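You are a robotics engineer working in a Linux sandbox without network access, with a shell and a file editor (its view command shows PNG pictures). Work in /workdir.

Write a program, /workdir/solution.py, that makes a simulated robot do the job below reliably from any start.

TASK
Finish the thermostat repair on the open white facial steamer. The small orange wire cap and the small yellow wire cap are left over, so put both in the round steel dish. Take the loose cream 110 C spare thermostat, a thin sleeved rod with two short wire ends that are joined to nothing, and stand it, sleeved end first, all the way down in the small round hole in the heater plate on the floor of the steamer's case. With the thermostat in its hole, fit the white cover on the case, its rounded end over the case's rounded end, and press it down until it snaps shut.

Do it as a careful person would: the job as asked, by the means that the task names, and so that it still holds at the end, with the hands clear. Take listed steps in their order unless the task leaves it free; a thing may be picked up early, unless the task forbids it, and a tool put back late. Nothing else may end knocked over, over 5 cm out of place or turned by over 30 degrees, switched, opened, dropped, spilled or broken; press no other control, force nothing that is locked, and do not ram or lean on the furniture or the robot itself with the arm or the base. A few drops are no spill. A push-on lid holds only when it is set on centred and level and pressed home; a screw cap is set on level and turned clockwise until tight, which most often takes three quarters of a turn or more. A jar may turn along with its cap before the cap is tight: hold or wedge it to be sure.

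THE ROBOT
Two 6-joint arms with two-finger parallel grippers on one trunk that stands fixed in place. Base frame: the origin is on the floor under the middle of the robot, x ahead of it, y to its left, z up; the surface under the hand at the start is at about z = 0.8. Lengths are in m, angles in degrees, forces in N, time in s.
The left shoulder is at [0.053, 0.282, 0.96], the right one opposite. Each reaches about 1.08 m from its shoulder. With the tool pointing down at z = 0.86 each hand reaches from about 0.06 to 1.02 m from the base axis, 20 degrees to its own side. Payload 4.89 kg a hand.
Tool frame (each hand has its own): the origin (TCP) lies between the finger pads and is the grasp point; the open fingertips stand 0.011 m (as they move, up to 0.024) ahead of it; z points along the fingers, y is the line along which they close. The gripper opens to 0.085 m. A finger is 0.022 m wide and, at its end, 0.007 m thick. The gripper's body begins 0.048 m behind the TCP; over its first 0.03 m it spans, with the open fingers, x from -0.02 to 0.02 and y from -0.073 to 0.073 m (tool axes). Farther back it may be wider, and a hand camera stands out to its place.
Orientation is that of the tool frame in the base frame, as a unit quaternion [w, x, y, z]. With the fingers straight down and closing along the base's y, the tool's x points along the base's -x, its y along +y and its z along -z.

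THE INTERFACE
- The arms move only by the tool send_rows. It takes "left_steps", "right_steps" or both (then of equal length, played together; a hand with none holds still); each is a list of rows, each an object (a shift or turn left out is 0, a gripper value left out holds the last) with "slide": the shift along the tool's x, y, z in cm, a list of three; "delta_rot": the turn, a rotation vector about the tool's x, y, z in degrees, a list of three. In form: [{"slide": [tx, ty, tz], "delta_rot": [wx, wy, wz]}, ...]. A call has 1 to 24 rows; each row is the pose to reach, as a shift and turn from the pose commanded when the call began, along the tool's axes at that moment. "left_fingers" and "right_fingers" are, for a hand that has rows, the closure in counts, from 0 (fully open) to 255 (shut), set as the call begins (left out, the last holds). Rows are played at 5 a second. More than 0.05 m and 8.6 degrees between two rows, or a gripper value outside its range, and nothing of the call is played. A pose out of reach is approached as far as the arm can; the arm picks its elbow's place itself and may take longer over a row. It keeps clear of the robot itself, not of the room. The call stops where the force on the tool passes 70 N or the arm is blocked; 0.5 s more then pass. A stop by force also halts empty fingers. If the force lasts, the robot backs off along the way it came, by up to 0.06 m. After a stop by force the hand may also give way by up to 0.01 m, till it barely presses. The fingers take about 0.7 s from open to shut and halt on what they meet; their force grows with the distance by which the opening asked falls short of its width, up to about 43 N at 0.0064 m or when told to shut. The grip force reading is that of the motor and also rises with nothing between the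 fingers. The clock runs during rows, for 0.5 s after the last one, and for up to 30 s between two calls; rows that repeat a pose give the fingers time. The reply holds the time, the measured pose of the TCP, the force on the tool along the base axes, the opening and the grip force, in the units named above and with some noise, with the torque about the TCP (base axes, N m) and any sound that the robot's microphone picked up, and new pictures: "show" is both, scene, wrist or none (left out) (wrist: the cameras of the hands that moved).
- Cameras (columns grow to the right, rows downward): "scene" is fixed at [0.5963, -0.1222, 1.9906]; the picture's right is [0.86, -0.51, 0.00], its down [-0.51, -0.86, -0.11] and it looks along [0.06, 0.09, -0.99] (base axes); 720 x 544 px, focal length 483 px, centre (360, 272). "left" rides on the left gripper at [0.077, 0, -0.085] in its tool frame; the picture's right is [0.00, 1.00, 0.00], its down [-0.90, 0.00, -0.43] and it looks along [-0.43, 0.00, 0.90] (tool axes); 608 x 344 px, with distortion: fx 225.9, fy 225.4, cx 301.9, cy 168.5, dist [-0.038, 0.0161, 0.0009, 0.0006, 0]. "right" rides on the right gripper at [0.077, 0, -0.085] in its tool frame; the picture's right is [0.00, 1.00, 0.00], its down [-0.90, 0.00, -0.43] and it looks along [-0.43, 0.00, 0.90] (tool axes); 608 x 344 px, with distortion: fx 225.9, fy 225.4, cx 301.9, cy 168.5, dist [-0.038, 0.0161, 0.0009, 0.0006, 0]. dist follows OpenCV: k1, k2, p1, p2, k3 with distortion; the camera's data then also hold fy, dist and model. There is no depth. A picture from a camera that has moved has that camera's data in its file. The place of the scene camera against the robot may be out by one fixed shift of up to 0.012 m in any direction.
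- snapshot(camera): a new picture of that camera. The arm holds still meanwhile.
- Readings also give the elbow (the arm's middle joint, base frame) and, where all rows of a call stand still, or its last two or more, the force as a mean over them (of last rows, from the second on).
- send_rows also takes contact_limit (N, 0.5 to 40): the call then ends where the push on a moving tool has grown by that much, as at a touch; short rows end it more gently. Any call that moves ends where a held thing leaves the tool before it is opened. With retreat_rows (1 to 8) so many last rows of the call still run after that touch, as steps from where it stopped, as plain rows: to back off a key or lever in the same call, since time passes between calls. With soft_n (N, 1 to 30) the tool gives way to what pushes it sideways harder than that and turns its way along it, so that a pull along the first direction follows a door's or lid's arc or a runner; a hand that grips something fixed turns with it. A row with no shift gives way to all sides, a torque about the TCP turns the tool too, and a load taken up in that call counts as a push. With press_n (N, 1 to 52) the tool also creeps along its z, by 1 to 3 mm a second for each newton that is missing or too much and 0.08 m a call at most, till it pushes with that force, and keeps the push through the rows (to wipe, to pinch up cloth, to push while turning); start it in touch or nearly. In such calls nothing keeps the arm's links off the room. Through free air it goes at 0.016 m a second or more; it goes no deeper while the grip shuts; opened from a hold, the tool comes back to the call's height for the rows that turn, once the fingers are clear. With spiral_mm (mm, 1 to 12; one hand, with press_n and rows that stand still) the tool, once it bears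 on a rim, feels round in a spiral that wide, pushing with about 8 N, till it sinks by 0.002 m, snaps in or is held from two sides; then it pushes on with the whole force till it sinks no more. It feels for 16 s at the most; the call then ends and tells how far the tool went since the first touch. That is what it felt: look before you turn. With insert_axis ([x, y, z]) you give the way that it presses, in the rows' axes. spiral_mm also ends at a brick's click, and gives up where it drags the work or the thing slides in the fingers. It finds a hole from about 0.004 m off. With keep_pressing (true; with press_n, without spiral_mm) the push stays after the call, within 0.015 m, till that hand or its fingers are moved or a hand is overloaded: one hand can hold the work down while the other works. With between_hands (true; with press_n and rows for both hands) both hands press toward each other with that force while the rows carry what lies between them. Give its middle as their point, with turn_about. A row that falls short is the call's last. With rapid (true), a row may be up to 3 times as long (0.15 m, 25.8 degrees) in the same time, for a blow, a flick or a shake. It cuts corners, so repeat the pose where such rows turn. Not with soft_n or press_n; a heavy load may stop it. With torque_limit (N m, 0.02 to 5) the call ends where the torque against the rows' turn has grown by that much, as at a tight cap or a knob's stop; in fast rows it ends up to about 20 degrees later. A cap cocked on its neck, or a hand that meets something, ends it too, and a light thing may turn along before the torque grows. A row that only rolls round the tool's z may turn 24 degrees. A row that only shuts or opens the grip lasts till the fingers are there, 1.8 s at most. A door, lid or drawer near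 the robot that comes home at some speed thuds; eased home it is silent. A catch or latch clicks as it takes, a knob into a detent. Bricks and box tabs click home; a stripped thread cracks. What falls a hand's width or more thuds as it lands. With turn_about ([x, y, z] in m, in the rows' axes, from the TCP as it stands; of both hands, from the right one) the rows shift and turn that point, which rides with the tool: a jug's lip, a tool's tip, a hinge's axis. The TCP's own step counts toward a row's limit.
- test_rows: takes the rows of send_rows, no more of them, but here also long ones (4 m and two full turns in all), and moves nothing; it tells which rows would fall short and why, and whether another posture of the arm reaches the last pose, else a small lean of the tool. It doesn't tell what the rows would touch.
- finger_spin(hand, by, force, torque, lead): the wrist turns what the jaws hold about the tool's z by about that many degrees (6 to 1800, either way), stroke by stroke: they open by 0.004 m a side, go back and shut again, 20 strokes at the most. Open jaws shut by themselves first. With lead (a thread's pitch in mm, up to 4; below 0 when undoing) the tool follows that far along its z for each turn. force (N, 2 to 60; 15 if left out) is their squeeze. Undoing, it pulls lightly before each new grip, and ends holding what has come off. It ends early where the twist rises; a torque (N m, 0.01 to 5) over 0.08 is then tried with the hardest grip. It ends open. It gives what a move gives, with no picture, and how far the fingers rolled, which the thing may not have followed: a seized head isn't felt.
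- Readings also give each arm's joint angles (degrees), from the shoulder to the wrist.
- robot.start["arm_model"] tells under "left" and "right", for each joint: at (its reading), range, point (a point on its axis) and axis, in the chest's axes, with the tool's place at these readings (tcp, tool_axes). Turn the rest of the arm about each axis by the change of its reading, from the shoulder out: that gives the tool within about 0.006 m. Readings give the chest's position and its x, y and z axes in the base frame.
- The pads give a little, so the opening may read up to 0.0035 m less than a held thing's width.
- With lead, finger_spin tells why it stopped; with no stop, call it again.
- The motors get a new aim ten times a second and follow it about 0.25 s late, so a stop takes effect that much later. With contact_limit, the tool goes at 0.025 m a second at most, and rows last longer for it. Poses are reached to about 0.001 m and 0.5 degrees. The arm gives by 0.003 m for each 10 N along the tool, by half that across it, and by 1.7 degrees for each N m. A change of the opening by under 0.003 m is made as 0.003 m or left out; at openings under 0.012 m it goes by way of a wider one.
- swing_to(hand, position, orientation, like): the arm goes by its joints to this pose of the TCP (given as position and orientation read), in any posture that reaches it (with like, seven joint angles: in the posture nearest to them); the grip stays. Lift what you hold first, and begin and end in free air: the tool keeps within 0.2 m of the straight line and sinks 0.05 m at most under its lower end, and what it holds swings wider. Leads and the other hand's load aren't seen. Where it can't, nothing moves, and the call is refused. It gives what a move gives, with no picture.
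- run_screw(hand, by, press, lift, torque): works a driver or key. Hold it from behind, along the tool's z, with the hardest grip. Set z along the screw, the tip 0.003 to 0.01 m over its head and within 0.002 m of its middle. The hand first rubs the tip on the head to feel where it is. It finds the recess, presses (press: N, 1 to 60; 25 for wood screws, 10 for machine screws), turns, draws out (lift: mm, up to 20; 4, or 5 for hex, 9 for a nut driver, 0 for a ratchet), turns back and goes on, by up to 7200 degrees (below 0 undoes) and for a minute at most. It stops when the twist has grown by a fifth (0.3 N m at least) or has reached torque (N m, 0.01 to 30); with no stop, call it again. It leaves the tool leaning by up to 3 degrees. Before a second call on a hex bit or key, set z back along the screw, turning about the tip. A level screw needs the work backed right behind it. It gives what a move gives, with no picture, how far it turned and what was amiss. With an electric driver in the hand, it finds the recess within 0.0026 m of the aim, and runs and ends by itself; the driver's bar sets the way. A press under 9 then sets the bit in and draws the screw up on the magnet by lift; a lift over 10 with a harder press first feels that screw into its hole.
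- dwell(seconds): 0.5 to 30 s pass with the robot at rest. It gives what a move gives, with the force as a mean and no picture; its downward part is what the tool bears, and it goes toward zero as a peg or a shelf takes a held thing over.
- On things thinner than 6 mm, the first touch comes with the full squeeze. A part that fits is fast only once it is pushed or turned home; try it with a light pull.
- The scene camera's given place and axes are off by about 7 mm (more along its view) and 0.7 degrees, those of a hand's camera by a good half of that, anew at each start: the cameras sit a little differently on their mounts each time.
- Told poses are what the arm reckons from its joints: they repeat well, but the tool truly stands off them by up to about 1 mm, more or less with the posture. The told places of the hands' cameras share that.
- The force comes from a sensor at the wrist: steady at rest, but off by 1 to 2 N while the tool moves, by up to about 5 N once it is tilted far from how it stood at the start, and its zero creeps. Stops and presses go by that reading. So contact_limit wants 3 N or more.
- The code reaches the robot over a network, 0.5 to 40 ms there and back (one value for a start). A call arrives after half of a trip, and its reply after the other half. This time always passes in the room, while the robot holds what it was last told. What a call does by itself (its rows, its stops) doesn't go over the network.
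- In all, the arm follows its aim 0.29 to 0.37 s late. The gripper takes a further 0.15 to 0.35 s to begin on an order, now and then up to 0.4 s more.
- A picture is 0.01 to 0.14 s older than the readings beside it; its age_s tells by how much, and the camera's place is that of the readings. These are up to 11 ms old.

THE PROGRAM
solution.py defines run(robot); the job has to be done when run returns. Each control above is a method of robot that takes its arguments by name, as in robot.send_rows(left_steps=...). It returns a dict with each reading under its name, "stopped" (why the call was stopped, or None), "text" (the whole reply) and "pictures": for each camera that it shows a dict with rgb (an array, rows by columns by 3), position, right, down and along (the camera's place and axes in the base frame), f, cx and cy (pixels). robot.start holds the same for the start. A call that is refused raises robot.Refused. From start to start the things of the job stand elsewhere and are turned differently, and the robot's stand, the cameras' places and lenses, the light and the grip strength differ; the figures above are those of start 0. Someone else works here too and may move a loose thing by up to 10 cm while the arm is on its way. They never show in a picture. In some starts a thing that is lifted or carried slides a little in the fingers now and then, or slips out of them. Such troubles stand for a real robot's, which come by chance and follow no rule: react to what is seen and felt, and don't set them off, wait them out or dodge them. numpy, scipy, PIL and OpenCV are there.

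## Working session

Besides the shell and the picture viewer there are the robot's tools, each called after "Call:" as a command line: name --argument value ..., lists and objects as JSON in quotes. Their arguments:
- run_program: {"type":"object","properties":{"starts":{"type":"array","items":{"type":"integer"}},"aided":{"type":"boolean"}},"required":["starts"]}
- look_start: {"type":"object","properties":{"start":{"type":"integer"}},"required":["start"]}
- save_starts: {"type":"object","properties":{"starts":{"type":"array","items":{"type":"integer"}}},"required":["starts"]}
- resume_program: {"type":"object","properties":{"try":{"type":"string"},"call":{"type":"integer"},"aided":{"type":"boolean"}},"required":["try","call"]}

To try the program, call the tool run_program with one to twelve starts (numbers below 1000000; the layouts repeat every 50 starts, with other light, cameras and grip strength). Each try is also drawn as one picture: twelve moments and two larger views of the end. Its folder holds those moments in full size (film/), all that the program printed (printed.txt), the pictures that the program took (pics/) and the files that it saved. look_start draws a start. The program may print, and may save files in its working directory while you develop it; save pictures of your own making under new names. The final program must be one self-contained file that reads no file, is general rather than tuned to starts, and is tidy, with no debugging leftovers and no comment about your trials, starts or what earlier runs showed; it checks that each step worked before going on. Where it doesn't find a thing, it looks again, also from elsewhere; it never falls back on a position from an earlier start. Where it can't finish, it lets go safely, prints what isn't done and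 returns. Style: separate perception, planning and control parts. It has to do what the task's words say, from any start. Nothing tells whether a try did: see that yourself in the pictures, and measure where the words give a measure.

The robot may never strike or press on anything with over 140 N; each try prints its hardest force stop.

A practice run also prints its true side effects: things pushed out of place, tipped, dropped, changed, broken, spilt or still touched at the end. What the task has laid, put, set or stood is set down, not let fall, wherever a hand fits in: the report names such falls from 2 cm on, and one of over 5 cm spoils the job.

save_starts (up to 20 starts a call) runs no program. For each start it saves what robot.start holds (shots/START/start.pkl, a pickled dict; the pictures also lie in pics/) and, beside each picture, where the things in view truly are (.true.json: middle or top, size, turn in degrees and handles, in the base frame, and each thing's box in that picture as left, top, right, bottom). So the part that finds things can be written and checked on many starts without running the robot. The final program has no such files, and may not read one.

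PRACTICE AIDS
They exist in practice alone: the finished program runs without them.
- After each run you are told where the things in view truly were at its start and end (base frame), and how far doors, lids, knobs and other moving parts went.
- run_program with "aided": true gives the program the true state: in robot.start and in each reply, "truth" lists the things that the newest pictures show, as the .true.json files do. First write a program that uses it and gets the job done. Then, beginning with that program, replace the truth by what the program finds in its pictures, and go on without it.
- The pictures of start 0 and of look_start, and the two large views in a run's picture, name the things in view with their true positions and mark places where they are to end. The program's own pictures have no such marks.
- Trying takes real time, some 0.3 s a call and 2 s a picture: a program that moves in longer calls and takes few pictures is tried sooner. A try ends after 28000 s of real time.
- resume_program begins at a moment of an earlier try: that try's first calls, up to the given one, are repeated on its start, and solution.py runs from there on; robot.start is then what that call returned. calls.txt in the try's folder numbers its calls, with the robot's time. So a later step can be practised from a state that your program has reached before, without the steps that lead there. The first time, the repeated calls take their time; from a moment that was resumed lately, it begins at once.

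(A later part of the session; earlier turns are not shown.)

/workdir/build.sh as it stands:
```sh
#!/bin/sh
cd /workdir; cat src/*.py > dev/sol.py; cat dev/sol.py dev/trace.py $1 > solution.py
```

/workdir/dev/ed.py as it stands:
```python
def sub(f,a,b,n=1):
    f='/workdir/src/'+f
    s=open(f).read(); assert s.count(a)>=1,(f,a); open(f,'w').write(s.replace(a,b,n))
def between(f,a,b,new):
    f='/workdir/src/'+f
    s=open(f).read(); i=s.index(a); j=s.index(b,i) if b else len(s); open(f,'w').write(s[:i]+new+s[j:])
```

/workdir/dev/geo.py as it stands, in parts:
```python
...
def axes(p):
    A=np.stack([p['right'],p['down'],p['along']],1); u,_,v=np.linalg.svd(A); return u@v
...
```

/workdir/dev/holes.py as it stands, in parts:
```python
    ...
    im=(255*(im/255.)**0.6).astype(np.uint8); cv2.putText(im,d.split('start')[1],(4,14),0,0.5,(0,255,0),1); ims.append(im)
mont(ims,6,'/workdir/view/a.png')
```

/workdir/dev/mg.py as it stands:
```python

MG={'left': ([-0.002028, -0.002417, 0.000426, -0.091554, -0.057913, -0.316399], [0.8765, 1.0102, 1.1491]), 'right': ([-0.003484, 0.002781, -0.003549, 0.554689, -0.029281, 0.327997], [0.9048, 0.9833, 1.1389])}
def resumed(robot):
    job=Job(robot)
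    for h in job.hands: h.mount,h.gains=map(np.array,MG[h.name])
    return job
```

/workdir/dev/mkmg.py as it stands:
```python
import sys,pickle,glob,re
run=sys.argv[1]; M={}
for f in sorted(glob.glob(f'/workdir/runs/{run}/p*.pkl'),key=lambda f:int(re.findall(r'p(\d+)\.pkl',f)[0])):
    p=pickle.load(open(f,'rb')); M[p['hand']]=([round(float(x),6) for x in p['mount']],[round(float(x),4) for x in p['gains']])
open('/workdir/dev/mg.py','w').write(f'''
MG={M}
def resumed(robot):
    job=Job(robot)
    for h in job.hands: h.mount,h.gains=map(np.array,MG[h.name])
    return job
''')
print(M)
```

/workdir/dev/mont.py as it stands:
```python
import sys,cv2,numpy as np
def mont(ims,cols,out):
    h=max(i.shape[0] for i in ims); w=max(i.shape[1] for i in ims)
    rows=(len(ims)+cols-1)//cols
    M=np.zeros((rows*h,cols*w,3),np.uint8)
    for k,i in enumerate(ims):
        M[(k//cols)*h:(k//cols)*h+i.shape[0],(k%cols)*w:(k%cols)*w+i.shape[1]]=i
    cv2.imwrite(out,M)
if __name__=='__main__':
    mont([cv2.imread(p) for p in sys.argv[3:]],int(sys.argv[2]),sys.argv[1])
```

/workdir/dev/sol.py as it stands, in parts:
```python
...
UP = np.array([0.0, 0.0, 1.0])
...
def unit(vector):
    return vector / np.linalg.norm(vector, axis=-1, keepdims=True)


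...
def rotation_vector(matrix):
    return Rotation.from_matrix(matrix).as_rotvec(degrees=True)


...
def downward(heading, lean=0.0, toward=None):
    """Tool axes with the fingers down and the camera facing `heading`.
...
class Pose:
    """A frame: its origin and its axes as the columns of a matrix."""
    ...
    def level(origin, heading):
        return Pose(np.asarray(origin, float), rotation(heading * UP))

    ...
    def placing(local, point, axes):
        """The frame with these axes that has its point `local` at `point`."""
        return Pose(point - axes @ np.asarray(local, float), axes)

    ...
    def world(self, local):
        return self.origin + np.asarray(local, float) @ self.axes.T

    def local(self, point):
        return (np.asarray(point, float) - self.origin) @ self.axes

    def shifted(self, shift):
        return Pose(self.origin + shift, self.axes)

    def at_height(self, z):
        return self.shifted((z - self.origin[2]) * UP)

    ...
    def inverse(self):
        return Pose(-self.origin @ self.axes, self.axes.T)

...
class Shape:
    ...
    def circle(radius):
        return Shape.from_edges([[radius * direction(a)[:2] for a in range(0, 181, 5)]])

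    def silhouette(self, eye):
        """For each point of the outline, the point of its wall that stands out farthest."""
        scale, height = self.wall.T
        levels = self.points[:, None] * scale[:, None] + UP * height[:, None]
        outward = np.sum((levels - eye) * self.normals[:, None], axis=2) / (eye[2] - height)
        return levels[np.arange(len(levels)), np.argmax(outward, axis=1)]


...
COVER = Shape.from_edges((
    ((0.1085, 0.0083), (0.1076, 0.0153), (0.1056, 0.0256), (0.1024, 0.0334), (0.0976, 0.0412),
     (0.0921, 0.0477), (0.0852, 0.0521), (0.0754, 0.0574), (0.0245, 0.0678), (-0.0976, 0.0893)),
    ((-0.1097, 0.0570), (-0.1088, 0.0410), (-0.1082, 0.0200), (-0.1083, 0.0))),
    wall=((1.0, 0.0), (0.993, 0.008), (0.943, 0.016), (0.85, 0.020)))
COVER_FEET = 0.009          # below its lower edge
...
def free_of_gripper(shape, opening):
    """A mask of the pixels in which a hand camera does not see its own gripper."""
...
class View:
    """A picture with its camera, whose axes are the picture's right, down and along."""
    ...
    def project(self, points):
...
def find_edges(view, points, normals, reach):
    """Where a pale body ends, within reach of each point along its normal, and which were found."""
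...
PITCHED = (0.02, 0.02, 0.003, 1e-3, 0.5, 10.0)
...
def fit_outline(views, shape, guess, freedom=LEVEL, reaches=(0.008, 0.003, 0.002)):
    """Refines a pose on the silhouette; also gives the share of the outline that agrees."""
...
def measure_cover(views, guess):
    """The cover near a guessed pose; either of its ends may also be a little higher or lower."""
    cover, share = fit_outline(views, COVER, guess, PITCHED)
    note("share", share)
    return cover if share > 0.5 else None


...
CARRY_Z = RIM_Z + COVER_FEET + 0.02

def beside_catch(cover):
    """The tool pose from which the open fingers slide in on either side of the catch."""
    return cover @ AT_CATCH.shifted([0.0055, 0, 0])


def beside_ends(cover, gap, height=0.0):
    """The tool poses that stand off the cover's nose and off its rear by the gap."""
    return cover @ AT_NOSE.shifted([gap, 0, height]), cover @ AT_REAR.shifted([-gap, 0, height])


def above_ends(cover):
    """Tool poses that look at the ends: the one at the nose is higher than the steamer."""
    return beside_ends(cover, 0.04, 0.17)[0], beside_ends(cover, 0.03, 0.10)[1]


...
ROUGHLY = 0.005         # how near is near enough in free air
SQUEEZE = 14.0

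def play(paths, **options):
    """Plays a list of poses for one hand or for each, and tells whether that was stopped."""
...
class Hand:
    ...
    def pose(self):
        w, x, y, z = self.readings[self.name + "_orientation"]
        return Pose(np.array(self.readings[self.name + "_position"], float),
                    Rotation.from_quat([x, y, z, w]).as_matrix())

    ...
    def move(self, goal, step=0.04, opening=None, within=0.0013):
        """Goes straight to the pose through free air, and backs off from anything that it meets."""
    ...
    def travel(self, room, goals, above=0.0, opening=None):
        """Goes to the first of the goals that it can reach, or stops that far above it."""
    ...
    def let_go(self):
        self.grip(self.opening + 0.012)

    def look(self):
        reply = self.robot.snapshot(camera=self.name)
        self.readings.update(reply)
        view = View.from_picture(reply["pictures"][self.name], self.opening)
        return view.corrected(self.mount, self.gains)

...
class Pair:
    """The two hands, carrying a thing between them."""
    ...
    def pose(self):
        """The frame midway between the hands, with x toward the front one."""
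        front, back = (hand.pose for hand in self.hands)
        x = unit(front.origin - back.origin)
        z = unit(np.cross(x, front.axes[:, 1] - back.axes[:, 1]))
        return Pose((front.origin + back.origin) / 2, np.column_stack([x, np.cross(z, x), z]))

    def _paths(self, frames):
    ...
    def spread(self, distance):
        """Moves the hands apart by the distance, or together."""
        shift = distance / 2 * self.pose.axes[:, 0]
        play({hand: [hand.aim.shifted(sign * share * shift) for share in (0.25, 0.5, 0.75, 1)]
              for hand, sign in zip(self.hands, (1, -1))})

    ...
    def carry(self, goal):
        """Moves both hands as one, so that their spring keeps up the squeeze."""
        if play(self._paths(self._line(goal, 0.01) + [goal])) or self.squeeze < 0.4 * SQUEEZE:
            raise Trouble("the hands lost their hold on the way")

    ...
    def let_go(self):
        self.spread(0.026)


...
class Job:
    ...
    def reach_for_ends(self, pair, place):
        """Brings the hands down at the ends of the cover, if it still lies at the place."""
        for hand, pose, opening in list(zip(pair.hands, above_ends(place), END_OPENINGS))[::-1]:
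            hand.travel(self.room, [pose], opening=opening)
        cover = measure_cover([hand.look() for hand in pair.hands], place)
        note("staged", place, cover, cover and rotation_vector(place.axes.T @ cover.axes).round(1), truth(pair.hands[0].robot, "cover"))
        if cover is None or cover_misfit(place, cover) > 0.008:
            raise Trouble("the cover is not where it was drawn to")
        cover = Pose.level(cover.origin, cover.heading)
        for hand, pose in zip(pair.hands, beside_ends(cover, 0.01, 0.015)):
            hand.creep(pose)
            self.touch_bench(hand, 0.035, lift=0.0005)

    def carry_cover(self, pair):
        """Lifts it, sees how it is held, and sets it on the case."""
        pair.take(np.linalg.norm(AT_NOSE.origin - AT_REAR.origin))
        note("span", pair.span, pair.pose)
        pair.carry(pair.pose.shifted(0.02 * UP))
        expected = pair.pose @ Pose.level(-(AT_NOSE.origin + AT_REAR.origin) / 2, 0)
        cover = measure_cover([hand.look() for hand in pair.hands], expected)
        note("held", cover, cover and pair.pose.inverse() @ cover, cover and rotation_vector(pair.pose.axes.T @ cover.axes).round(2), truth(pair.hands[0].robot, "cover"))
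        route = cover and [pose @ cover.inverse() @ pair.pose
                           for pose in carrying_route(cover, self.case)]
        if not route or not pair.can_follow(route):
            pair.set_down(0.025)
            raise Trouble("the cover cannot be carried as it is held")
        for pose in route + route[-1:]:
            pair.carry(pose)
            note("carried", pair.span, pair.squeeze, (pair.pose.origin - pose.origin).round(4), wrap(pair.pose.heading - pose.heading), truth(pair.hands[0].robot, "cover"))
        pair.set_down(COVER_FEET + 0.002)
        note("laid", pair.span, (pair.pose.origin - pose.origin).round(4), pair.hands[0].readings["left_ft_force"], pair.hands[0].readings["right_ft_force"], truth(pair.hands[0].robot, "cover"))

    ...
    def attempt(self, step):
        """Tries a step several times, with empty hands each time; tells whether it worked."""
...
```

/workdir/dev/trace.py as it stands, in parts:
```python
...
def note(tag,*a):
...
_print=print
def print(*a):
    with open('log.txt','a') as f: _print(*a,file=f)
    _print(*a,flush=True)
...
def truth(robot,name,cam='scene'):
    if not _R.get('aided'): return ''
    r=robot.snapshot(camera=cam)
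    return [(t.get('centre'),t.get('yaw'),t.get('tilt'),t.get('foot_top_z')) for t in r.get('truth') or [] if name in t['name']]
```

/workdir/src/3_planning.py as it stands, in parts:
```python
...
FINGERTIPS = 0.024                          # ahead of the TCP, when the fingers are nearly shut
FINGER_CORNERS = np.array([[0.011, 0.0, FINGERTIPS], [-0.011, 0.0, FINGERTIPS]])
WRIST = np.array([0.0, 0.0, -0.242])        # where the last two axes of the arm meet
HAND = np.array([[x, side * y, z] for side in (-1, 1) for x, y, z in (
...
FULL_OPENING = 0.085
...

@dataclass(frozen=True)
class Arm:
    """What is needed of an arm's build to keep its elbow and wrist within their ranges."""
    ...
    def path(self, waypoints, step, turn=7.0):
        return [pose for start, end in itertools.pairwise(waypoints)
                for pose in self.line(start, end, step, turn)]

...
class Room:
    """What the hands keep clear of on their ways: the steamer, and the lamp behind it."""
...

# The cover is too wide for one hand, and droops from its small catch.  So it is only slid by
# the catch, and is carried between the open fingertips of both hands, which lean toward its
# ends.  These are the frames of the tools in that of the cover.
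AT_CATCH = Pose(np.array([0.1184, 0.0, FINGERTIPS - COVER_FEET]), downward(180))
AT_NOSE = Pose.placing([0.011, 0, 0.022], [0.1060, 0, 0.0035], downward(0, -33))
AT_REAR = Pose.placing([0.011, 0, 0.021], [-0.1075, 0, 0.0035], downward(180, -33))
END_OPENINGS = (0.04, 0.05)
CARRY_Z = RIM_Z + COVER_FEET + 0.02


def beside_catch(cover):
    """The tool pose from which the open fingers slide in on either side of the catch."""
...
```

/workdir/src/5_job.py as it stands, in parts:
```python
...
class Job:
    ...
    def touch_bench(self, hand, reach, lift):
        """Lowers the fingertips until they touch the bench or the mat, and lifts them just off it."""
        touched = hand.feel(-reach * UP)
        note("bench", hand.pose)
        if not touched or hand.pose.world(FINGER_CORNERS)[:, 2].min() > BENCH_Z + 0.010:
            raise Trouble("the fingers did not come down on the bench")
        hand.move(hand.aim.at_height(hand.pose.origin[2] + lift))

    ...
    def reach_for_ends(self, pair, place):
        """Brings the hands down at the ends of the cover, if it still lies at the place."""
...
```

```bash
cd /workdir
python3 dev/mkmg.py 047_start224 >/dev/null; grep -n "slid \|close steamer\|staged" runs/047_start224/log.txt | cut -c1-170; awk '$2>318 && $2<346' runs/047_start224/calls.txt | tr '\n' ';'; cat dev/x.py | head -30
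```

```text
30:[243 p38] close steamer [0.6452, -0.0067, 0.945] h90.00
32:[269 p39] close steamer [0.6451, -0.0066, 0.945] h89.97
36:[280 p41] close steamer [0.6449, -0.0067, 0.945] h90.01
41:[327 p42] slid [0.8112, -0.0869, 0.8299] h92.02 0.0099
43:[344 p44] staged [0.8159, -0.2036, 0.809] h92.01 [0.8155, -0.2051, 0.8134] h91.91 [-0.  -1.1 -0.1] 
228 319.4 s send_rows;229 324.2 s send_rows;230 325.2 s send_rows;231 326.8 s send_rows;232 328.1 s send_rows;233 330.1 s send_rows;234 331.7 s send_rows;235 331.8 s test_rows;236 333.4 s send_rows;237 335.4 s send_rows;238 336.8 s send_rows;239 337.9 s send_rows;240 337.9 s test_rows;241 342.6 s send_rows;242 344.2 s send_rows;243 344.2 s snapshot;244 344.3 s snapshot;
QUIET=('found','close','dark','share','span','carried','held','   off','gripped'); TRIES=4
_cr=carrying_route
def run(robot):
    global carrying_route
    carrying_route=lambda cover,case: _cr(cover,case@Pose.level([OFF[0],OFF[1],0],OFF[2]))
    job=resumed(robot); L,R=job.hands
    job.room=Room(Pose.level([0.6952,-0.0581,0.945],89.91))
    pair=Pair(L,R); pair.take=lambda span: None
    job.carry_cover(pair); pair.let_go()
    for hand in pair.hands: hand.move(hand.aim.at_height(max(hand.aim.origin[2] + 0.03, CARRY_Z + 0.02)), step=0.02)
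    print(job.attempt(job.fit_cover)); job.clear_hands()
```

```bash
cd /workdir && python3 - <<'E'
import sys; sys.path.insert(0,'dev')
from ed import *
sub('3_planning.py',"""FINGER_CORNERS = np.array([[0.011, 0.0, FINGERTIPS], [-0.011, 0.0, FINGERTIPS]])
""","")
sub('3_planning.py',"""@dataclass(frozen=True)
class Arm:""","""def finger_corners(opening):
    \"\"\"The two corners of a fingertip, the camera's side first.  They draw back as it opens.\"\"\"
    ahead = np.interp(opening, [0.02, 0.05, FULL_OPENING], [FINGERTIPS, 0.021, 0.011])
    return np.array([[0.011, 0.0, ahead], [-0.011, 0.0, ahead]])


@dataclass(frozen=True)
class Arm:""")
between('3_planning.py',"# The cover is too wide for one hand","CARRY_Z =","""# The cover is too wide for one hand, and droops from its small catch.  So it is only slid by
# the catch, and is carried between the fingertips of both hands, which lean toward its ends.
# Fingers that the squeeze wedges apart would tighten by themselves: so those at the nose stand
# close beside the catch, and those at the rear fully open.
END_OPENINGS = (0.022, FULL_OPENING)

# The frames of the tools in that of the cover.
AT_CATCH = Pose(np.array([0.1184, 0.0, FINGERTIPS - COVER_FEET]), downward(180))
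AT_NOSE = Pose.placing(finger_corners(END_OPENINGS[0])[0], [0.1075, 0, 0.0035], downward(0, -33))
AT_REAR = Pose.placing(finger_corners(END_OPENINGS[1])[0], [-0.1083, 0, 0.0035], downward(180, -33))
""")
sub('5_job.py',"hand.pose.world(FINGER_CORNERS)[:, 2].min()","hand.pose.world(finger_corners(hand.opening))[:, 2].min()")
E
cat > dev/pr.py <<'E'

QUIET=()
def run(robot):
    job=resumed(robot); L,R=job.hands; hands=job.hands; rd=L.readings
    job.room=Room(Pose.level([0.6449,-0.0067,0.945],90.01))
    pair=Pair(L,R)
    def show(tag):
        _print(tag, rd['clock'], str(rd.get('stopped'))[:70], 'span %.4f squeeze %.1f'%(pair.span,pair.squeeze), [h.opening for h in hands], rd['left_grasp_force'], rd['right_grasp_force'], [round(rd[h.name+'_ft_force'][2],1) for h in hands])
    def still(n,tag,**k):
        for i in range(n):
            play({h:[h.aim]*2 for h in hands},**k); show(tag)
    job.reach_for_ends(pair, Pose.level([0.8159,-0.2036,0.809],92.01))
    span=np.linalg.norm(AT_NOSE.origin - AT_REAR.origin); _print(span)
    pair.spread(span+0.002-pair.span); show('near')
    for f in (8,11,14,17,20,24,14):
        play({hand: [hand.aim] * 8 for hand in hands}, between_hands=True, press_n=f); show(f'take {f}')
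        still(1,'   still')
    pair.carry(pair.pose.shifted(0.02 * UP)); show('up')
    expected = pair.pose @ Pose.level(-(AT_NOSE.origin + AT_REAR.origin) / 2, 0)
    cover = measure_cover([hand.look() for hand in pair.hands], expected)
    note("held", cover, expected, rotation_vector(pair.pose.axes.T @ cover.axes).round(2), truth(robot, "cover"))
E
./build.sh "dev/mg.py dev/pr.py"
```

```text
(no output)
```

Call:
resume_program --try "047_start224" --call 234 --aided true

```text
start 224: the program ran to its end; ended at 390 s after 37 calls; force stops 0; side effects: steamer/cap is still touched; picture: runs/058_start224/film.png
truly, at the start (base frame, m): wire cap middle [0.894, 0.316, 0.81], turned 96.0 degrees; steel parts dish middle [0.303, 0.131, 0.821], turned 118.0 degrees; wire cap middle [0.902, 0.277, 0.81], turned 79.0 degrees; spare thermostat middle [0.401, -0.15, 0.804], turned 90.0 degrees; facial steamer middle [0.645, -0.008, 0.875], turned -90.0 degrees; steam nozzle middle [0.645, -0.25, 0.87], turned to 0.0 degrees (shut 0.0, open 90.0); heat knob middle [0.545, -0.024, 0.889], turned to 35.0 degrees (shut -35.0, open 35.0); insulation offcut middle [0.55, -0.35, 0.802], turned 30.0 degrees; arm set screw middle [0.641, -0.042, 0.886], turned to 0.0 degrees (shut 0.0, open 540.0); insulating tape middle [0.65, 0.335, 0.814], turned 50.0 degrees; steamer power switch middle [0.542, 0.031, 0.884], turned to -25.0 degrees (shut -25.0, open 25.0); thermostat lead middle [0.614, -0.004, 0.861]; red wire splice middle [0.655, 0.002, 0.882], turned 106.0 degrees; insulating tape middle [0.705, 0.195, 0.814], turned -70.0 degrees; blue wire middle [0.661, 0.064, 0.871]; blackened fuse middle [0.62, 0.47, 0.803], turned -11.0 degrees
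truly, at the end (base frame, m): wire cap middle [0.311, 0.146, 0.819], turned 61.0 degrees; steel parts dish middle [0.303, 0.131, 0.821], turned 118.0 degrees; wire cap middle [0.295, 0.117, 0.819], turned 61.0 degrees; facial steamer middle [0.645, -0.008, 0.875], turned -90.0 degrees; bit screwdriver middle [0.829, -0.03, 0.817], turned 104.0 degrees; steamer cover middle [0.816, -0.204, 0.838], turned -88.0 degrees; soldering station dial middle [0.915, -0.22, 0.839], turned to 0.0 degrees (shut 0.0, open 270.0); red wire splice middle [0.655, 0.002, 0.882], turned 106.0 degrees; soldering station middle [0.975, -0.22, 0.853], turned -90.0 degrees; soldering iron middle [0.975, -0.214, 0.898], turned 0.0 degrees; steam nozzle middle [0.645, -0.25, 0.87], turned to 0.0 degrees (shut 0.0, open 90.0); red wire middle [0.646, 0.04, 0.884]; soldering station cord middle [1.011, -0.032, 0.811]; blue wire middle [0.661, 0.064, 0.871]; thermostat lead middle [0.614, -0.004, 0.861]; brown wire splice middle [0.619, 0.015, 0.842], turned 16.0 degrees
truly, parts that move: steam nozzle turns from 0 (shut) to 90 (open) degrees: 0 at the start, 0 to 0 on the way, 0 at the end; heat knob turns from -35 (shut) to 35 (open) degrees: 35 at the start, 35 to 35 on the way, 35 at the end; arm set screw turns from 0 (shut) to 540 (open) degrees: 0 at the start, 0 to 0 on the way, 0 at the end; steamer power switch turns from -25 (shut) to 25 (open) degrees: -25 at the start, -25 to -25 on the way, -25 at the end; fuse test button slides from 0 (shut) to 2 (open) mm: -0 at the start, -0 to -0 on the way, -0 at the end; outlet breaker turns from -25 (shut) to 25 (open) degrees: 25 at the start, 25 to 25 on the way, 25 at the end; soldering station dial turns from 0 (shut) to 270 (open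) degrees: 0 at the start, 0 to 0 on the way, 0 at the end; rear strap screw turns from 0 (shut) to 540 (open) degrees: 0 at the start, 0 to 0 on the way, 0 at the end
[344 p1] share 1.0000
[344 p1] staged [0.8159, -0.2036, 0.809] h92.01 [0.8154, -0.205, 0.8129] h91.94 [-0.  -1.3 -0.1] [([0.815, -0.207, 0.819], -88.0, 1, [0.8, 0.837])]
[355 p1] bench [0.8103, -0.066, 0.8313] h-87.81
[363 p1] bench [0.8201, -0.3387, 0.8148] h92.15
0.25343165185483624
near 365.4 None span 0.2557 squeeze 1.3 [0.0215, 0.0851] 0.0 0.0 [1.5, -0.3]
take 8 367.7 None span 0.2529 squeeze 8.0 [0.0215, 0.0851] 0.3 0.1 [2.1, -1.2]
   still 368.7 None span 0.2529 squeeze 7.8 [0.0215, 0.0851] 0.5 0.2 [2.3, -1.2]
take 11 371.0 None span 0.2527 squeeze 10.8 [0.0221, 0.0851] 1.2 0.5 [2.6, -1.0]
   still 372.0 None span 0.2527 squeeze 10.7 [0.0221, 0.0851] 0.8 0.1 [2.5, -1.3]
take 14 374.2 None span 0.2530 squeeze 14.0 [0.0221, 0.0855] 0.6 0.5 [2.4, -0.7]
   still 375.3 None span 0.2530 squeeze 13.8 [0.0221, 0.0855] 1.2 0.6 [2.4, -0.7]
take 17 377.5 None span 0.2528 squeeze 17.3 [0.0221, 0.0855] 0.4 0.1 [2.4, -1.4]
   still 378.6 None span 0.2528 squeeze 17.3 [0.0221, 0.0855] 0.5 0.2 [2.3, -1.3]
take 20 380.8 None span 0.2526 squeeze 19.7 [0.0224, 0.0855] 1.1 0.0 [2.4, -1.1]
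   still 381.9 None span 0.2526 squeeze 19.9 [0.0224, 0.0855] 1.8 0.3 [2.6, -1.2]
take 24 384.1 None span 0.2524 squeeze 24.2 [0.0224, 0.0855] 1.5 0.2 [2.9, -0.6]
   still 385.2 None span 0.2524 squeeze 24.0 [0.0224, 0.0855] 1.8 0.2 [2.7, -0.6]
take 14 387.4 None span 0.2527 squeeze 14.0 [0.0221, 0.0855] 0.8 0.1 [2.3, -0.4]
   still 388.4 None span 0.2528 squeeze 13.8 [0.0221, 0.0855] 0.4 0.1 [2.4, -0.5]
up 389.9 None span 0.2526 squeeze 14.0 [0.0221, 0.0855] 0.2 0.0 [-2.3, -1.4]
[390 p3] share 1.0000
[390 p3] held [0.8156, -0.2022, 0.8318] h92.37 [0.8162, -0.2048, 0.8309] h92.00 [-0.    1.07  0.37] [([0.816, -0.204, 0.838], -88.0, 0, [0.821, 0.855])]
```

```bash
cd /workdir && cat dev/data.py | head -40; python3 - <<'E'
import sys,pickle,cv2,numpy as np
sys.path.insert(0,'dev')
exec(open('dev/sol.py').read()); note=lambda *a:None
def load(f):
    p=pickle.load(open(f,'rb')); return View(p['rgb'],p['free'],Pose(*p['camera']),p['lens'],p['dist'])
vs=[load(f'runs/058_start224/p{k}.pkl') for k in (2,3)]
exp=Pose.level([0.8162,-0.2048,0.8309],92.0)
c,sh=fit_outline(vs,COVER,exp,PITCHED); print(c.origin,rotation_vector(exp.axes.T@c.axes),sh)
vm=[vs[0],replace(vs[1],free=free_of_gripper(vs[1].rgb.shape[:2],0.05))]
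c2,sh=fit_outline(vm,COVER,exp,PITCHED); print(c2.origin,rotation_vector(exp.axes.T@c2.axes),sh)
ims=[]
for v in vs:
    im=cv2.resize(v.rgb[...,::-1]*(0.6+0.4*v.free[...,None]),None,fx=1.3,fy=1.3).astype(np.uint8)
    pts=c.world(COVER.silhouette(c.local(v.camera.origin)))
    e,seen,found=find_edges(v,pts,COVER.normals@c.axes.T,0.002)
    for p,f in zip(v.project(pts),found): cv2.circle(im,tuple(np.int32(p*1.3+0.65)),1,(0,0,255) if f else (255,0,0),-1)
    ims.append(im)
cv2.imwrite('view/a.png',np.hstack(ims))
E
```

```text
import pickle,glob,os,json,sys
sys.path.insert(0,'/workdir/dev')
from sol import *
from mont import mont
np.set_printoptions(linewidth=200,suppress=True,precision=4)
OFF={'013_start0':(0,0),'013_start27':(0,0),'013_start48':(0.05,-0.05),'013_start4':(0,0.1)}
def raw(run,pat):
    out={}
    for f in sorted(glob.glob(f'/workdir/runs/{run}/{pat}.pkl')):
        p=pickle.load(open(f,'rb')); out[os.path.basename(f)[:-4]]=View.from_picture(p,p['width'])
    return out
def mounts(run):
    f=f'/workdir/runs/{run}/mounts.npy'
    if not os.path.exists(f): np.save(f,[calibrate_mount(list(raw(run,c+'[orh]?').values())) for c in 'lr'])
    return dict(zip('lr',np.load(f)))
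def views(run,pat):
    M=mounts(run); G={c:calibrate_colours(list(raw(run,c+'[or]?').values())) for c in 'lr'}
    return {n:v.corrected(M[n[0]],G[n[0]]) for n,v in raw(run,pat).items()}
def plane(frame,x0,x1,y0,y1,res,z=0):
    X,Y=np.meshgrid(np.arange(x0,x1,res),np.arange(y1,y0,-res)); return frame.world(np.stack([X,Y,X*0+z],-1))
def bgr(c,g=0.8): return np.uint8(255*(np.clip(c,0,255)/255)**g)[...,::-1].copy()
def label(im,t): cv2.putText(im,t,(4,14),0,0.5,(0,255,0),1); return im
class Plot:
    def __init__(s,x0,x1,y0,y1,dx,dy,t='',w=600,h=400):
        s.a=(x0,x1,y0,y1,w,h); s.im=np.full((h,w,3),255,np.uint8)
        for x in np.arange(np.ceil(x0/dx)*dx,x1,dx): u,_=s.px(x,0); cv2.line(s.im,(u,0),(u,h),(220,)*3); cv2.putText(s.im,f'{x:.3g}' if abs(x)>1e-9 else '0',(u+2,h-4),0,0.35,(0,0,0))
        for y in np.arange(np.ceil(y0/dy)*dy,y1,dy): _,v=s.px(0,y); cv2.line(s.im,(0,v),(w,v),(220,)*3); cv2.putText(s.im,f'{y:.3g}' if abs(y)>1e-9 else '0',(2,v-2),0,0.35,(0,0,0))
        cv2.putText(s.im,t,(40,14),0,0.5,(0,120,0))
    def px(s,x,y): x0,x1,y0,y1,w,h=s.a; return int((x-x0)/(x1-x0)*w),int((y1-y)/(y1-y0)*h)
    def pts(s,X,Y,c=(200,0,0),r=0):
        for x,y in zip(X,Y):
            if np.isfinite(x+y): cv2.circle(s.im,s.px(x,y),r,c,-1)
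        return s
def pv(run,n):
    p=pickle.load(open(f'/workdir/runs/{run}/p{n}.pkl','rb')); return View(p['rgb'],p['free'],Pose(*p['camera']),p['lens'],p['dist'])
def pd(run,n): return pickle.load(open(f'/workdir/runs/{run}/p{n}.pkl','rb'))
def draw(v,items,sc=2,g=0.8,crop=None):
    im=cv2.resize(bgr(v.rgb.astype(float),g),None,fx=sc,fy=sc,interpolation=cv2.INTER_CUBIC)
    for pts,c in items:
        for u in v.project(pts): cv2.circle(im,(int((u[0]+.5)*sc),int((u[1]+.5)*sc)),1,c,-1)
[ 0.81560361 -0.20203499  0.83118939] [-2.17468087e-06 -1.40345505e+00  4.12121367e-01] 1.0
[ 0.81571466 -0.20378437  0.82879565] [-4.58762986e-06 -9.57973054e-01  4.12712194e-01] 1.0
```

View /workdir/view/a.png

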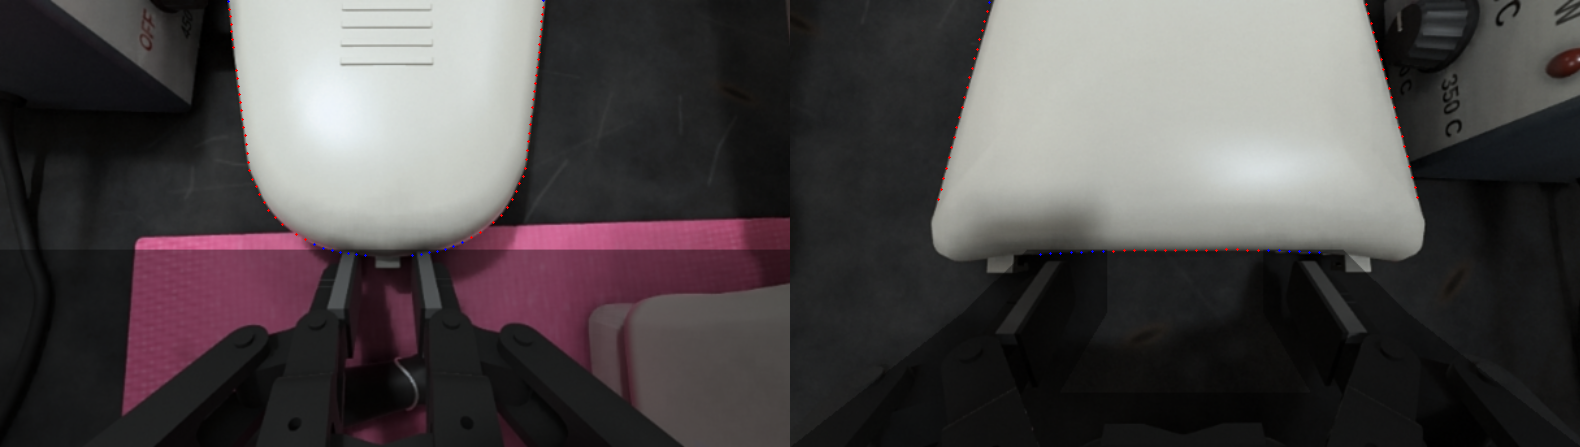

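```bash
cd /workdir && python3 - <<'E'
import sys; sys.path.insert(0,'dev')
from ed import *
sub('4_control.py','''        """The frame midway between the hands, with x toward the front one."""
        front, back = (hand.pose for hand in self.hands)
        x = unit(front.origin - back.origin)
        z = unit(np.cross(x, front.axes[:, 1] - back.axes[:, 1]))
        return Pose((front.origin + back.origin) / 2, np.column_stack([x, np.cross(z, x), z]))
''','''        return midway(*(hand.pose for hand in self.hands))
''')
sub('3_planning.py','''def beside_catch(cover):''','''def midway(front, back):
    """The frame between two tools that face each other, with x toward the front one."""
    x = unit(front.origin - back.origin)
    z = unit(np.cross(x, front.axes[:, 1] - back.axes[:, 1]))
    return Pose((front.origin + back.origin) / 2, np.column_stack([x, np.cross(z, x), z]))


def beside_catch(cover):''')
sub('5_job.py',"expected = pair.pose @ Pose.level(-(AT_NOSE.origin + AT_REAR.origin) / 2, 0)","expected = pair.pose @ midway(AT_NOSE, AT_REAR).inverse()")
sub('5_job.py',"""note("held", cover, cover and pair.pose.inverse() @ cover, cover and rotation_vector(pair.pose.axes.T @ cover.axes).round(2),""","""note("held", cover, cover and expected.inverse() @ cover, cover and rotation_vector(expected.axes.T @ cover.axes).round(2),""")
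sub('5_job.py','note("carried", pair.span, pair.squeeze,','note("carried", pair.span, pair.squeeze, [h.opening for h in pair.hands],')
sub('4_control.py',"SQUEEZE = 14.0","SQUEEZE = 12.0          # between the two hands when they carry")
E
cat > dev/pr.py <<'E'

QUIET=('dark','share','   off')
def run(robot):
    job=resumed(robot); L,R=job.hands; hands=job.hands; rd=L.readings
    job.room=Room(Pose.level([0.6449,-0.0067,0.945],90.01))
    pair=Pair(L,R)
    job.reach_for_ends(pair, Pose.level([0.8159,-0.2036,0.809],92.01))
    job.carry_cover(pair); pair.let_go()
    for hand in pair.hands: hand.move(hand.aim.at_height(max(hand.aim.origin[2] + 0.03, CARRY_Z + 0.02)), step=0.02)
    print(job.attempt(job.fit_cover))
E
./build.sh "dev/mg.py dev/pr.py"; python3 -c "
exec(open('dev/sol.py').read()); m=midway(AT_NOSE,AT_REAR); print(m.origin, rotation_vector(m.axes))"
```

```text
[3.08568982e-03 1.14517307e-18 1.21018385e-02] [-1.20207430e-16 -2.42768932e+00 -2.10656450e-16]
```

Call:
resume_program --try "047_start224" --call 234 --aided true

```text
start 224: the program ran to its end; ended at 438 s after 81 calls; force stops 0; side effects: none; picture: runs/059_start224/film.png
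truly, at the start (base frame, m): wire cap middle [0.894, 0.316, 0.81], turned 96.0 degrees; steel parts dish middle [0.303, 0.131, 0.821], turned 118.0 degrees; wire cap middle [0.902, 0.277, 0.81], turned 79.0 degrees; spare thermostat middle [0.401, -0.15, 0.804], turned 90.0 degrees; facial steamer middle [0.645, -0.008, 0.875], turned -90.0 degrees; steam nozzle middle [0.645, -0.25, 0.87], turned to 0.0 degrees (shut 0.0, open 90.0); heat knob middle [0.545, -0.024, 0.889], turned to 35.0 degrees (shut -35.0, open 35.0); insulation offcut middle [0.55, -0.35, 0.802], turned 30.0 degrees; arm set screw middle [0.641, -0.042, 0.886], turned to 0.0 degrees (shut 0.0, open 540.0); insulating tape middle [0.65, 0.335, 0.814], turned 50.0 degrees; steamer power switch middle [0.542, 0.031, 0.884], turned to -25.0 degrees (shut -25.0, open 25.0); thermostat lead middle [0.614, -0.004, 0.861]; red wire splice middle [0.655, 0.002, 0.882], turned 106.0 degrees; insulating tape middle [0.705, 0.195, 0.814], turned -70.0 degrees; blue wire middle [0.661, 0.064, 0.871]; blackened fuse middle [0.62, 0.47, 0.803], turned -11.0 degrees
truly, at the end (base frame, m): wire cap middle [0.311, 0.146, 0.819], turned 61.0 degrees; steel parts dish middle [0.303, 0.131, 0.821], turned 118.0 degrees; wire cap middle [0.295, 0.117, 0.819], turned 61.0 degrees; facial steamer middle [0.646, -0.008, 0.875], turned -90.0 degrees; steamer cover middle [0.646, -0.008, 0.953], turned -90.0 degrees; heat knob middle [0.546, -0.024, 0.889], turned to 35.0 degrees (shut -35.0, open 35.0); steamer power switch middle [0.543, 0.031, 0.884], turned to -25.0 degrees (shut -25.0, open 25.0); bit screwdriver middle [0.829, -0.03, 0.817], turned 104.0 degrees; foam mat middle [0.721, 0.147, 0.802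], turned -86.0 degrees; steam nozzle middle [0.646, -0.25, 0.87], turned to 0.0 degrees (shut 0.0, open 90.0); insulating tape middle [0.705, 0.195, 0.814], turned -70.0 degrees; burnt thermostat middle [0.865, 0.214, 0.809], turned 107.0 degrees; pliers middle [0.559, -0.518, 0.808], turned -15.0 degrees; soldering station dial middle [0.915, -0.22, 0.839], turned to 0.0 degrees (shut 0.0, open 270.0); soldering iron middle [0.975, -0.214, 0.898], turned 0.0 degrees; soldering station cord middle [1.011, -0.032, 0.811]
truly, parts that move: steam nozzle turns from 0 (shut) to 90 (open) degrees: 0 at the start, 0 to 0 on the way, 0 at the end; heat knob turns from -35 (shut) to 35 (open) degrees: 35 at the start, 35 to 35 on the way, 35 at the end; arm set screw turns from 0 (shut) to 540 (open) degrees: 0 at the start, 0 to 0 on the way, 0 at the end; steamer power switch turns from -25 (shut) to 25 (open) degrees: -25 at the start, -25 to -25 on the way, -25 at the end; soldering station dial turns from 0 (shut) to 270 (open) degrees: 0 at the start, 0 to 0 on the way, 0 at the end; rear strap screw turns from 0 (shut) to 540 (open) degrees: 0 at the start, 0 to 0 on the way, 0 at the end
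[344 p1] staged [0.8159, -0.2036, 0.809] h92.01 [0.8154, -0.205, 0.8129] h91.94 [-0.  -1.3 -0.1] [([0.815, -0.207, 0.819], -88.0, 1, [0.8, 0.837])]
[355 p1] bench [0.8102, -0.0655, 0.8313] h-87.81
[363 p1] bench [0.8201, -0.3385, 0.8147] h92.15
[368 p1] span 0.2526 [0.8154, -0.2017, 0.8238] h92.09
[369 p3] held [0.8154, -0.2023, 0.8317] h91.92 [0.0032, 0.0001, 0.0005] h0.10 [ 0.   -0.99  0.1 ] [([0.815, -0.205, 0.838], -88.0, 1, [0.821, 0.855])]
[373 p3] carried 0.2527 12.3969 [0.0221, 0.0855] [-0.0003  0.0005 -0.0005] 0.0227 [([0.814, -0.174, 0.98], -88.0, 1, [0.962, 0.997])]
[380 p3] carried 0.2529 14.1251 [0.0221, 0.0855] [-0.0005 -0.0001 -0.0006] 0.2724 [([0.644, -0.009, 0.98], -90.0, 1, [0.962, 0.997])]
[381 p3] carried 0.2527 13.7230 [0.0224, 0.0855] [-0.0005 -0.0003  0.0001] -0.1358 [([0.644, -0.009, 0.964], -90.0, 1, [0.947, 0.982])]
[382 p3] carried 0.2527 13.6293 [0.0224, 0.0855] [0.0008 0.0003 0.0007] 0.0457 [([0.645, -0.009, 0.965], -90.0, 1, [0.947, 0.983])]
[384 p3] laid 0.2530 [ 0.0002  0.0009 -0.0076] [0.5, 1.2, -1.2] [0.4, -0.5, -0.5] [([0.645, -0.008, 0.955], -90.0, 0, [0.939, 0.971])]
[412 p4] seat [0.0003, 0.0002, 0.0025] h-0.07 0.0005 [([0.645, -0.007, 0.953], -90.0, 0, [0.937, 0.969])]
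[412 p5] seat [0.0004, 0.0001, 0.0024] h-0.06 0.0005 [([0.645, -0.007, 0.953], -90.0, 0, [0.937, 0.969])]
[423 p5] top 0.0005
[431 p5]    ! left None snap [0.6456, -0.02, 0.9927] h-179.89 0.0000
[438 p6] seat [0.0, -0.0002, 0.0028] h-0.01 0.0003 [([0.646, -0.008, 0.953], -90.0, 0, [0.937, 0.969])]
True
```

```bash
cd /workdir
rm -rf src_old9; cp -r src src_old9; cp dev/pr.py dev/lay.py; cat > dev/pr.py <<'E'

QUIET=('dark','share','   off')
END_OPENINGS=(FULL_OPENING,FULL_OPENING)
AT_NOSE = Pose.placing(finger_corners(END_OPENINGS[0])[0], [0.096, 0, 0.0035], downward(0, -33))
def run(robot):
    job=resumed(robot); L,R=job.hands; hands=job.hands; rd=L.readings
    job.room=Room(Pose.level([0.6449,-0.0067,0.945],90.01))
    pair=Pair(L,R)
    def show(tag):
        _print(tag, rd['clock'], str(rd.get('stopped'))[:70], 'span %.4f squeeze %.1f'%(pair.span,pair.squeeze), [h.opening for h in hands], rd['left_grasp_force'], rd['right_grasp_force'], rd['left_ft_force'], truth(robot,'cover'))
    job.reach_for_ends(pair, Pose.level([0.8159,-0.2036,0.809],92.01))
    span=np.linalg.norm(AT_NOSE.origin - AT_REAR.origin); _print(span)
    pair.spread(span+0.002-pair.span); show('near')
    for f in (12,):
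        play({hand: [hand.aim] * 8 for hand in hands}, between_hands=True, press_n=f); show(f'take {f}')
    pair.carry(pair.pose.shifted(0.02 * UP)); show('up')
    expected = pair.pose @ midway(AT_NOSE, AT_REAR).inverse()
    cover = measure_cover([hand.look() for hand in pair.hands], expected)
    note("held", cover, expected.inverse()@cover, rotation_vector(expected.axes.T @ cover.axes).round(2), truth(robot, "cover"))
    for d in (0.002,-0.004,0.002):
        play({L:[L.aim.shifted([d,0,0])]*2}); show(f'side {d}')
    for d in (-0.002,-0.002,0.004,0.001,0.001):
        pair.spread(d); show(f'spread {d}')
E
./build.sh "dev/mg.py dev/pr.py"
```

```text
(no output)
```

Call:
resume_program --try "047_start224" --call 234 --aided true

```text
start 224: the program ran to its end; ended at 380 s after 43 calls; force stops 0; side effects: steamer/cap is still touched; picture: runs/060_start224/film.png
truly, at the start (base frame, m): wire cap middle [0.894, 0.316, 0.81], turned 96.0 degrees; steel parts dish middle [0.303, 0.131, 0.821], turned 118.0 degrees; wire cap middle [0.902, 0.277, 0.81], turned 79.0 degrees; spare thermostat middle [0.401, -0.15, 0.804], turned 90.0 degrees; facial steamer middle [0.645, -0.008, 0.875], turned -90.0 degrees; steam nozzle middle [0.645, -0.25, 0.87], turned to 0.0 degrees (shut 0.0, open 90.0); heat knob middle [0.545, -0.024, 0.889], turned to 35.0 degrees (shut -35.0, open 35.0); insulation offcut middle [0.55, -0.35, 0.802], turned 30.0 degrees; arm set screw middle [0.641, -0.042, 0.886], turned to 0.0 degrees (shut 0.0, open 540.0); insulating tape middle [0.65, 0.335, 0.814], turned 50.0 degrees; steamer power switch middle [0.542, 0.031, 0.884], turned to -25.0 degrees (shut -25.0, open 25.0); thermostat lead middle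 [0.614, -0.004, 0.861]; red wire splice middle [0.655, 0.002, 0.882], turned 106.0 degrees; insulating tape middle [0.705, 0.195, 0.814], turned -70.0 degrees; blue wire middle [0.661, 0.064, 0.871]; blackened fuse middle [0.62, 0.47, 0.803], turned -11.0 degrees
truly, at the end (base frame, m): wire cap middle [0.311, 0.146, 0.819], turned 61.0 degrees; steel parts dish middle [0.303, 0.131, 0.821], turned 118.0 degrees; wire cap middle [0.295, 0.117, 0.819], turned 61.0 degrees; facial steamer middle [0.645, -0.008, 0.875], turned -90.0 degrees; bit screwdriver middle [0.829, -0.03, 0.817], turned 104.0 degrees; steamer cover middle [0.816, -0.203, 0.838], turned -88.0 degrees; soldering station dial middle [0.915, -0.22, 0.839], turned to 0.0 degrees (shut 0.0, open 270.0); soldering station middle [0.975, -0.22, 0.853], turned -90.0 degrees; soldering iron middle [0.975, -0.214, 0.898], turned 0.0 degrees; red wire splice middle [0.655, 0.002, 0.882], turned 106.0 degrees; steam nozzle middle [0.645, -0.25, 0.87], turned to 0.0 degrees (shut 0.0, open 90.0); soldering station cord middle [1.011, -0.032, 0.811]; red wire middle [0.646, 0.04, 0.884]; thermostat lead middle [0.614, -0.004, 0.861]; blue wire middle [0.661, 0.064, 0.871]; brown wire splice middle [0.619, 0.015, 0.842], turned 16.0 degrees
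truly, parts that move: steam nozzle turns from 0 (shut) to 90 (open) degrees: 0 at the start, 0 to 0 on the way, 0 at the end; heat knob turns from -35 (shut) to 35 (open) degrees: 35 at the start, 35 to 35 on the way, 35 at the end; arm set screw turns from 0 (shut) to 540 (open) degrees: 0 at the start, 0 to 0 on the way, 0 at the end; steamer power switch turns from -25 (shut) to 25 (open) degrees: -25 at the start, -25 to -25 on the way, -25 at the end; soldering station dial turns from 0 (shut) to 270 (open) degrees: 0 at the start, 0 to 0 on the way, 0 at the end; rear strap screw turns from 0 (shut) to 540 (open) degrees: 0 at the start, 0 to 0 on the way, 0 at the end
[344 p1] staged [0.8159, -0.2036, 0.809] h92.01 [0.8156, -0.2049, 0.8126] h91.94 [-0.  -1.2 -0.1] [([0.815, -0.207, 0.819], -88.0, 1, [0.8, 0.837])]
[355 p1] bench [0.8119, -0.0841, 0.8202] h-87.87
[363 p1] bench [0.8201, -0.3385, 0.8149] h91.96
0.2347328112651299
near 365.2 None span 0.2374 squeeze 0.4 [0.0851, 0.0851] 0.2 0.1 [0.5, -0.3, -1.0] [([0.815, -0.206, 0.818], -88.0, 1, [0.8, 0.837])]
take 12 367.5 None span 0.2317 squeeze 11.1 [0.0861, 0.0851] 0.2 0.4 [-1.0, 10.3, -0.6] [([0.816, -0.203, 0.819], -88.0, 1, [0.8, 0.837])]
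up 369.0 None span 0.2320 squeeze 9.7 [0.0861, 0.0851] 0.7 0.4 [-1.0, 9.1, -1.8] [([0.816, -0.203, 0.838], -88.0, 1, [0.82, 0.856])]
[369 p3] held [0.8163, -0.2009, 0.8315] h91.89 [0.0043, 0.0001, 0.0002] h-0.04 [-0.   -0.65 -0.04] [([0.816, -0.203, 0.838], -88.0, 1, [0.82, 0.856])]
side 0.002 370.3 None span 0.2319 squeeze 10.6 [0.0861, 0.0851] 0.6 0.1 [-2.3, 10.1, -1.6] [([0.817, -0.204, 0.838], -89.0, 1, [0.821, 0.856])]
side -0.004 371.4 None span 0.2318 squeeze 10.1 [0.0861, 0.0851] 0.7 0.1 [0.7, 9.8, -1.3] [([0.815, -0.203, 0.839], -88.0, 1, [0.82, 0.857])]
side 0.002 372.5 None span 0.2320 squeeze 9.2 [0.0861, 0.0851] 0.7 0.1 [-0.8, 8.6, -1.1] [([0.816, -0.203, 0.838], -88.0, 1, [0.82, 0.856])]
spread -0.002 374.0 None span 0.2319 squeeze 12.4 [0.0861, 0.0855] 1.0 0.1 [-1.1, 11.9, -1.5] [([0.816, -0.203, 0.838], -88.0, 1, [0.821, 0.856])]
spread -0.002 375.5 None span 0.2318 squeeze 15.1 [0.0861, 0.0855] 0.5 0.0 [-0.9, 14.9, -1.0] [([0.816, -0.203, 0.838], -88.0, 1, [0.82, 0.857])]
spread 0.004 377.0 None span 0.2320 squeeze 9.2 [0.0861, 0.0851] 0.7 0.2 [-0.8, 9.0, -1.4] [([0.816, -0.203, 0.839], -88.0, 1, [0.821, 0.856])]
spread 0.001 378.5 None span 0.2319 squeeze 9.6 [0.0861, 0.0851] 0.5 0.1 [-0.9, 9.1, -1.0] [([0.816, -0.203, 0.839], -88.0, 1, [0.821, 0.856])]
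spread 0.001 379.9 None span 0.2318 squeeze 8.4 [0.0861, 0.0851] 0.7 0.0 [-0.8, 8.0, -1.3] [([0.816, -0.203, 0.838], -88.0, 1, [0.82, 0.856])]
```

```bash
cd /workdir && python3 - <<'E'
import sys; sys.path.insert(0,'dev')
from ed import *
between('3_planning.py',"# The cover is too wide for one hand","CARRY_Z =","""# The cover is too wide for one hand, and droops from its small catch.  So it is only slid by
# the catch, and is carried between the fingertips of both hands, which lean toward its ends.
# They are fully open, as half-open fingers tighten by themselves when they are wedged apart.
# These are the frames of the tools in that of the cover.
AT_CATCH = Pose(np.array([0.1184, 0.0, FINGERTIPS - COVER_FEET]), downward(180))
AT_NOSE = Pose.placing(finger_corners(FULL_OPENING)[0], [0.0940, 0, 0.0035], downward(0, -33))
AT_REAR = Pose.placing(finger_corners(FULL_OPENING)[0], [-0.1083, 0, 0.0035], downward(180, -33))
""")
sub('3_planning.py',"""    ahead = np.interp(opening, [0.02, 0.05, FULL_OPENING], [FINGERTIPS, 0.021, 0.011])""","""    ahead = np.interp(opening, [0.025, FULL_OPENING], [FINGERTIPS, 0.011])""")
sub('3_planning.py',"return beside_ends(cover, 0.04, 0.17)[0], beside_ends(cover, 0.03, 0.10)[1]","return beside_ends(cover, 0.055, 0.18)[0], beside_ends(cover, 0.035, 0.11)[1]")
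sub('5_job.py',"""        for hand, pose, opening in list(zip(pair.hands, above_ends(place), END_OPENINGS))[::-1]:
            hand.travel(self.room, [pose], opening=opening)
""","""        for hand, pose in reversed(list(zip(pair.hands, above_ends(place)))):
            hand.travel(self.room, [pose], opening=FULL_OPENING)
""")
E
cat > dev/pr.py <<'E'

QUIET=('dark','share','   off')
_take=Pair.take
def _take2(pair,span):
    _take(pair,span); hands=pair.hands; rd=hands[0].readings
    for f in (18,25,32,SQUEEZE):
        play({hand: [hand.aim] * 8 for hand in hands}, between_hands=True, press_n=f)
        play({hand: [hand.aim] * 2 for hand in hands})
        _print(f, rd['clock'], str(rd.get('stopped'))[:70], 'span %.4f squeeze %.1f'%(pair.span,pair.squeeze), [h.opening for h in hands], rd['left_grasp_force'], rd['right_grasp_force'])
Pair.take=_take2
def run(robot):
    job=resumed(robot); L,R=job.hands; hands=job.hands; rd=L.readings
    job.room=Room(Pose.level([0.6449,-0.0067,0.945],90.01))
    pair=Pair(L,R)
    job.reach_for_ends(pair, Pose.level([0.8159,-0.2036,0.809],92.01))
    job.carry_cover(pair); pair.let_go()
    for hand in pair.hands: hand.move(hand.aim.at_height(max(hand.aim.origin[2] + 0.03, CARRY_Z + 0.02)), step=0.02)
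    note('after',truth(robot,'cover'))
    print(job.attempt(job.fit_cover))
E
./build.sh "dev/mg.py dev/pr.py"; python3 - <<'E'
exec(open('/workdir/dev/sol.py').read())
np.set_printoptions(precision=4,suppress=True)
old=Pose.placing([0.011, 0, 0.022], [0.1060, 0, 0.0035], downward(0, -33)).shifted([0.04,0,0.17]), Pose.placing([0.011, 0, 0.021], [-0.1075, 0, 0.0035], downward(180, -33)).shifted([-0.03,0,0.10])
print([p.origin for p in old],[p.origin for p in above_ends(Pose.level([0,0,0],0))], AT_NOSE.origin, AT_REAR.origin)
E
```

```text
[array([0.1672, 0.    , 0.186 ]), array([-0.1582,  0.    ,  0.1151])] [array([0.1642, 0.    , 0.1867]), array([-0.1585,  0.    ,  0.1167])] [0.1092 0.     0.0067] [-0.1235  0.      0.0067]
```

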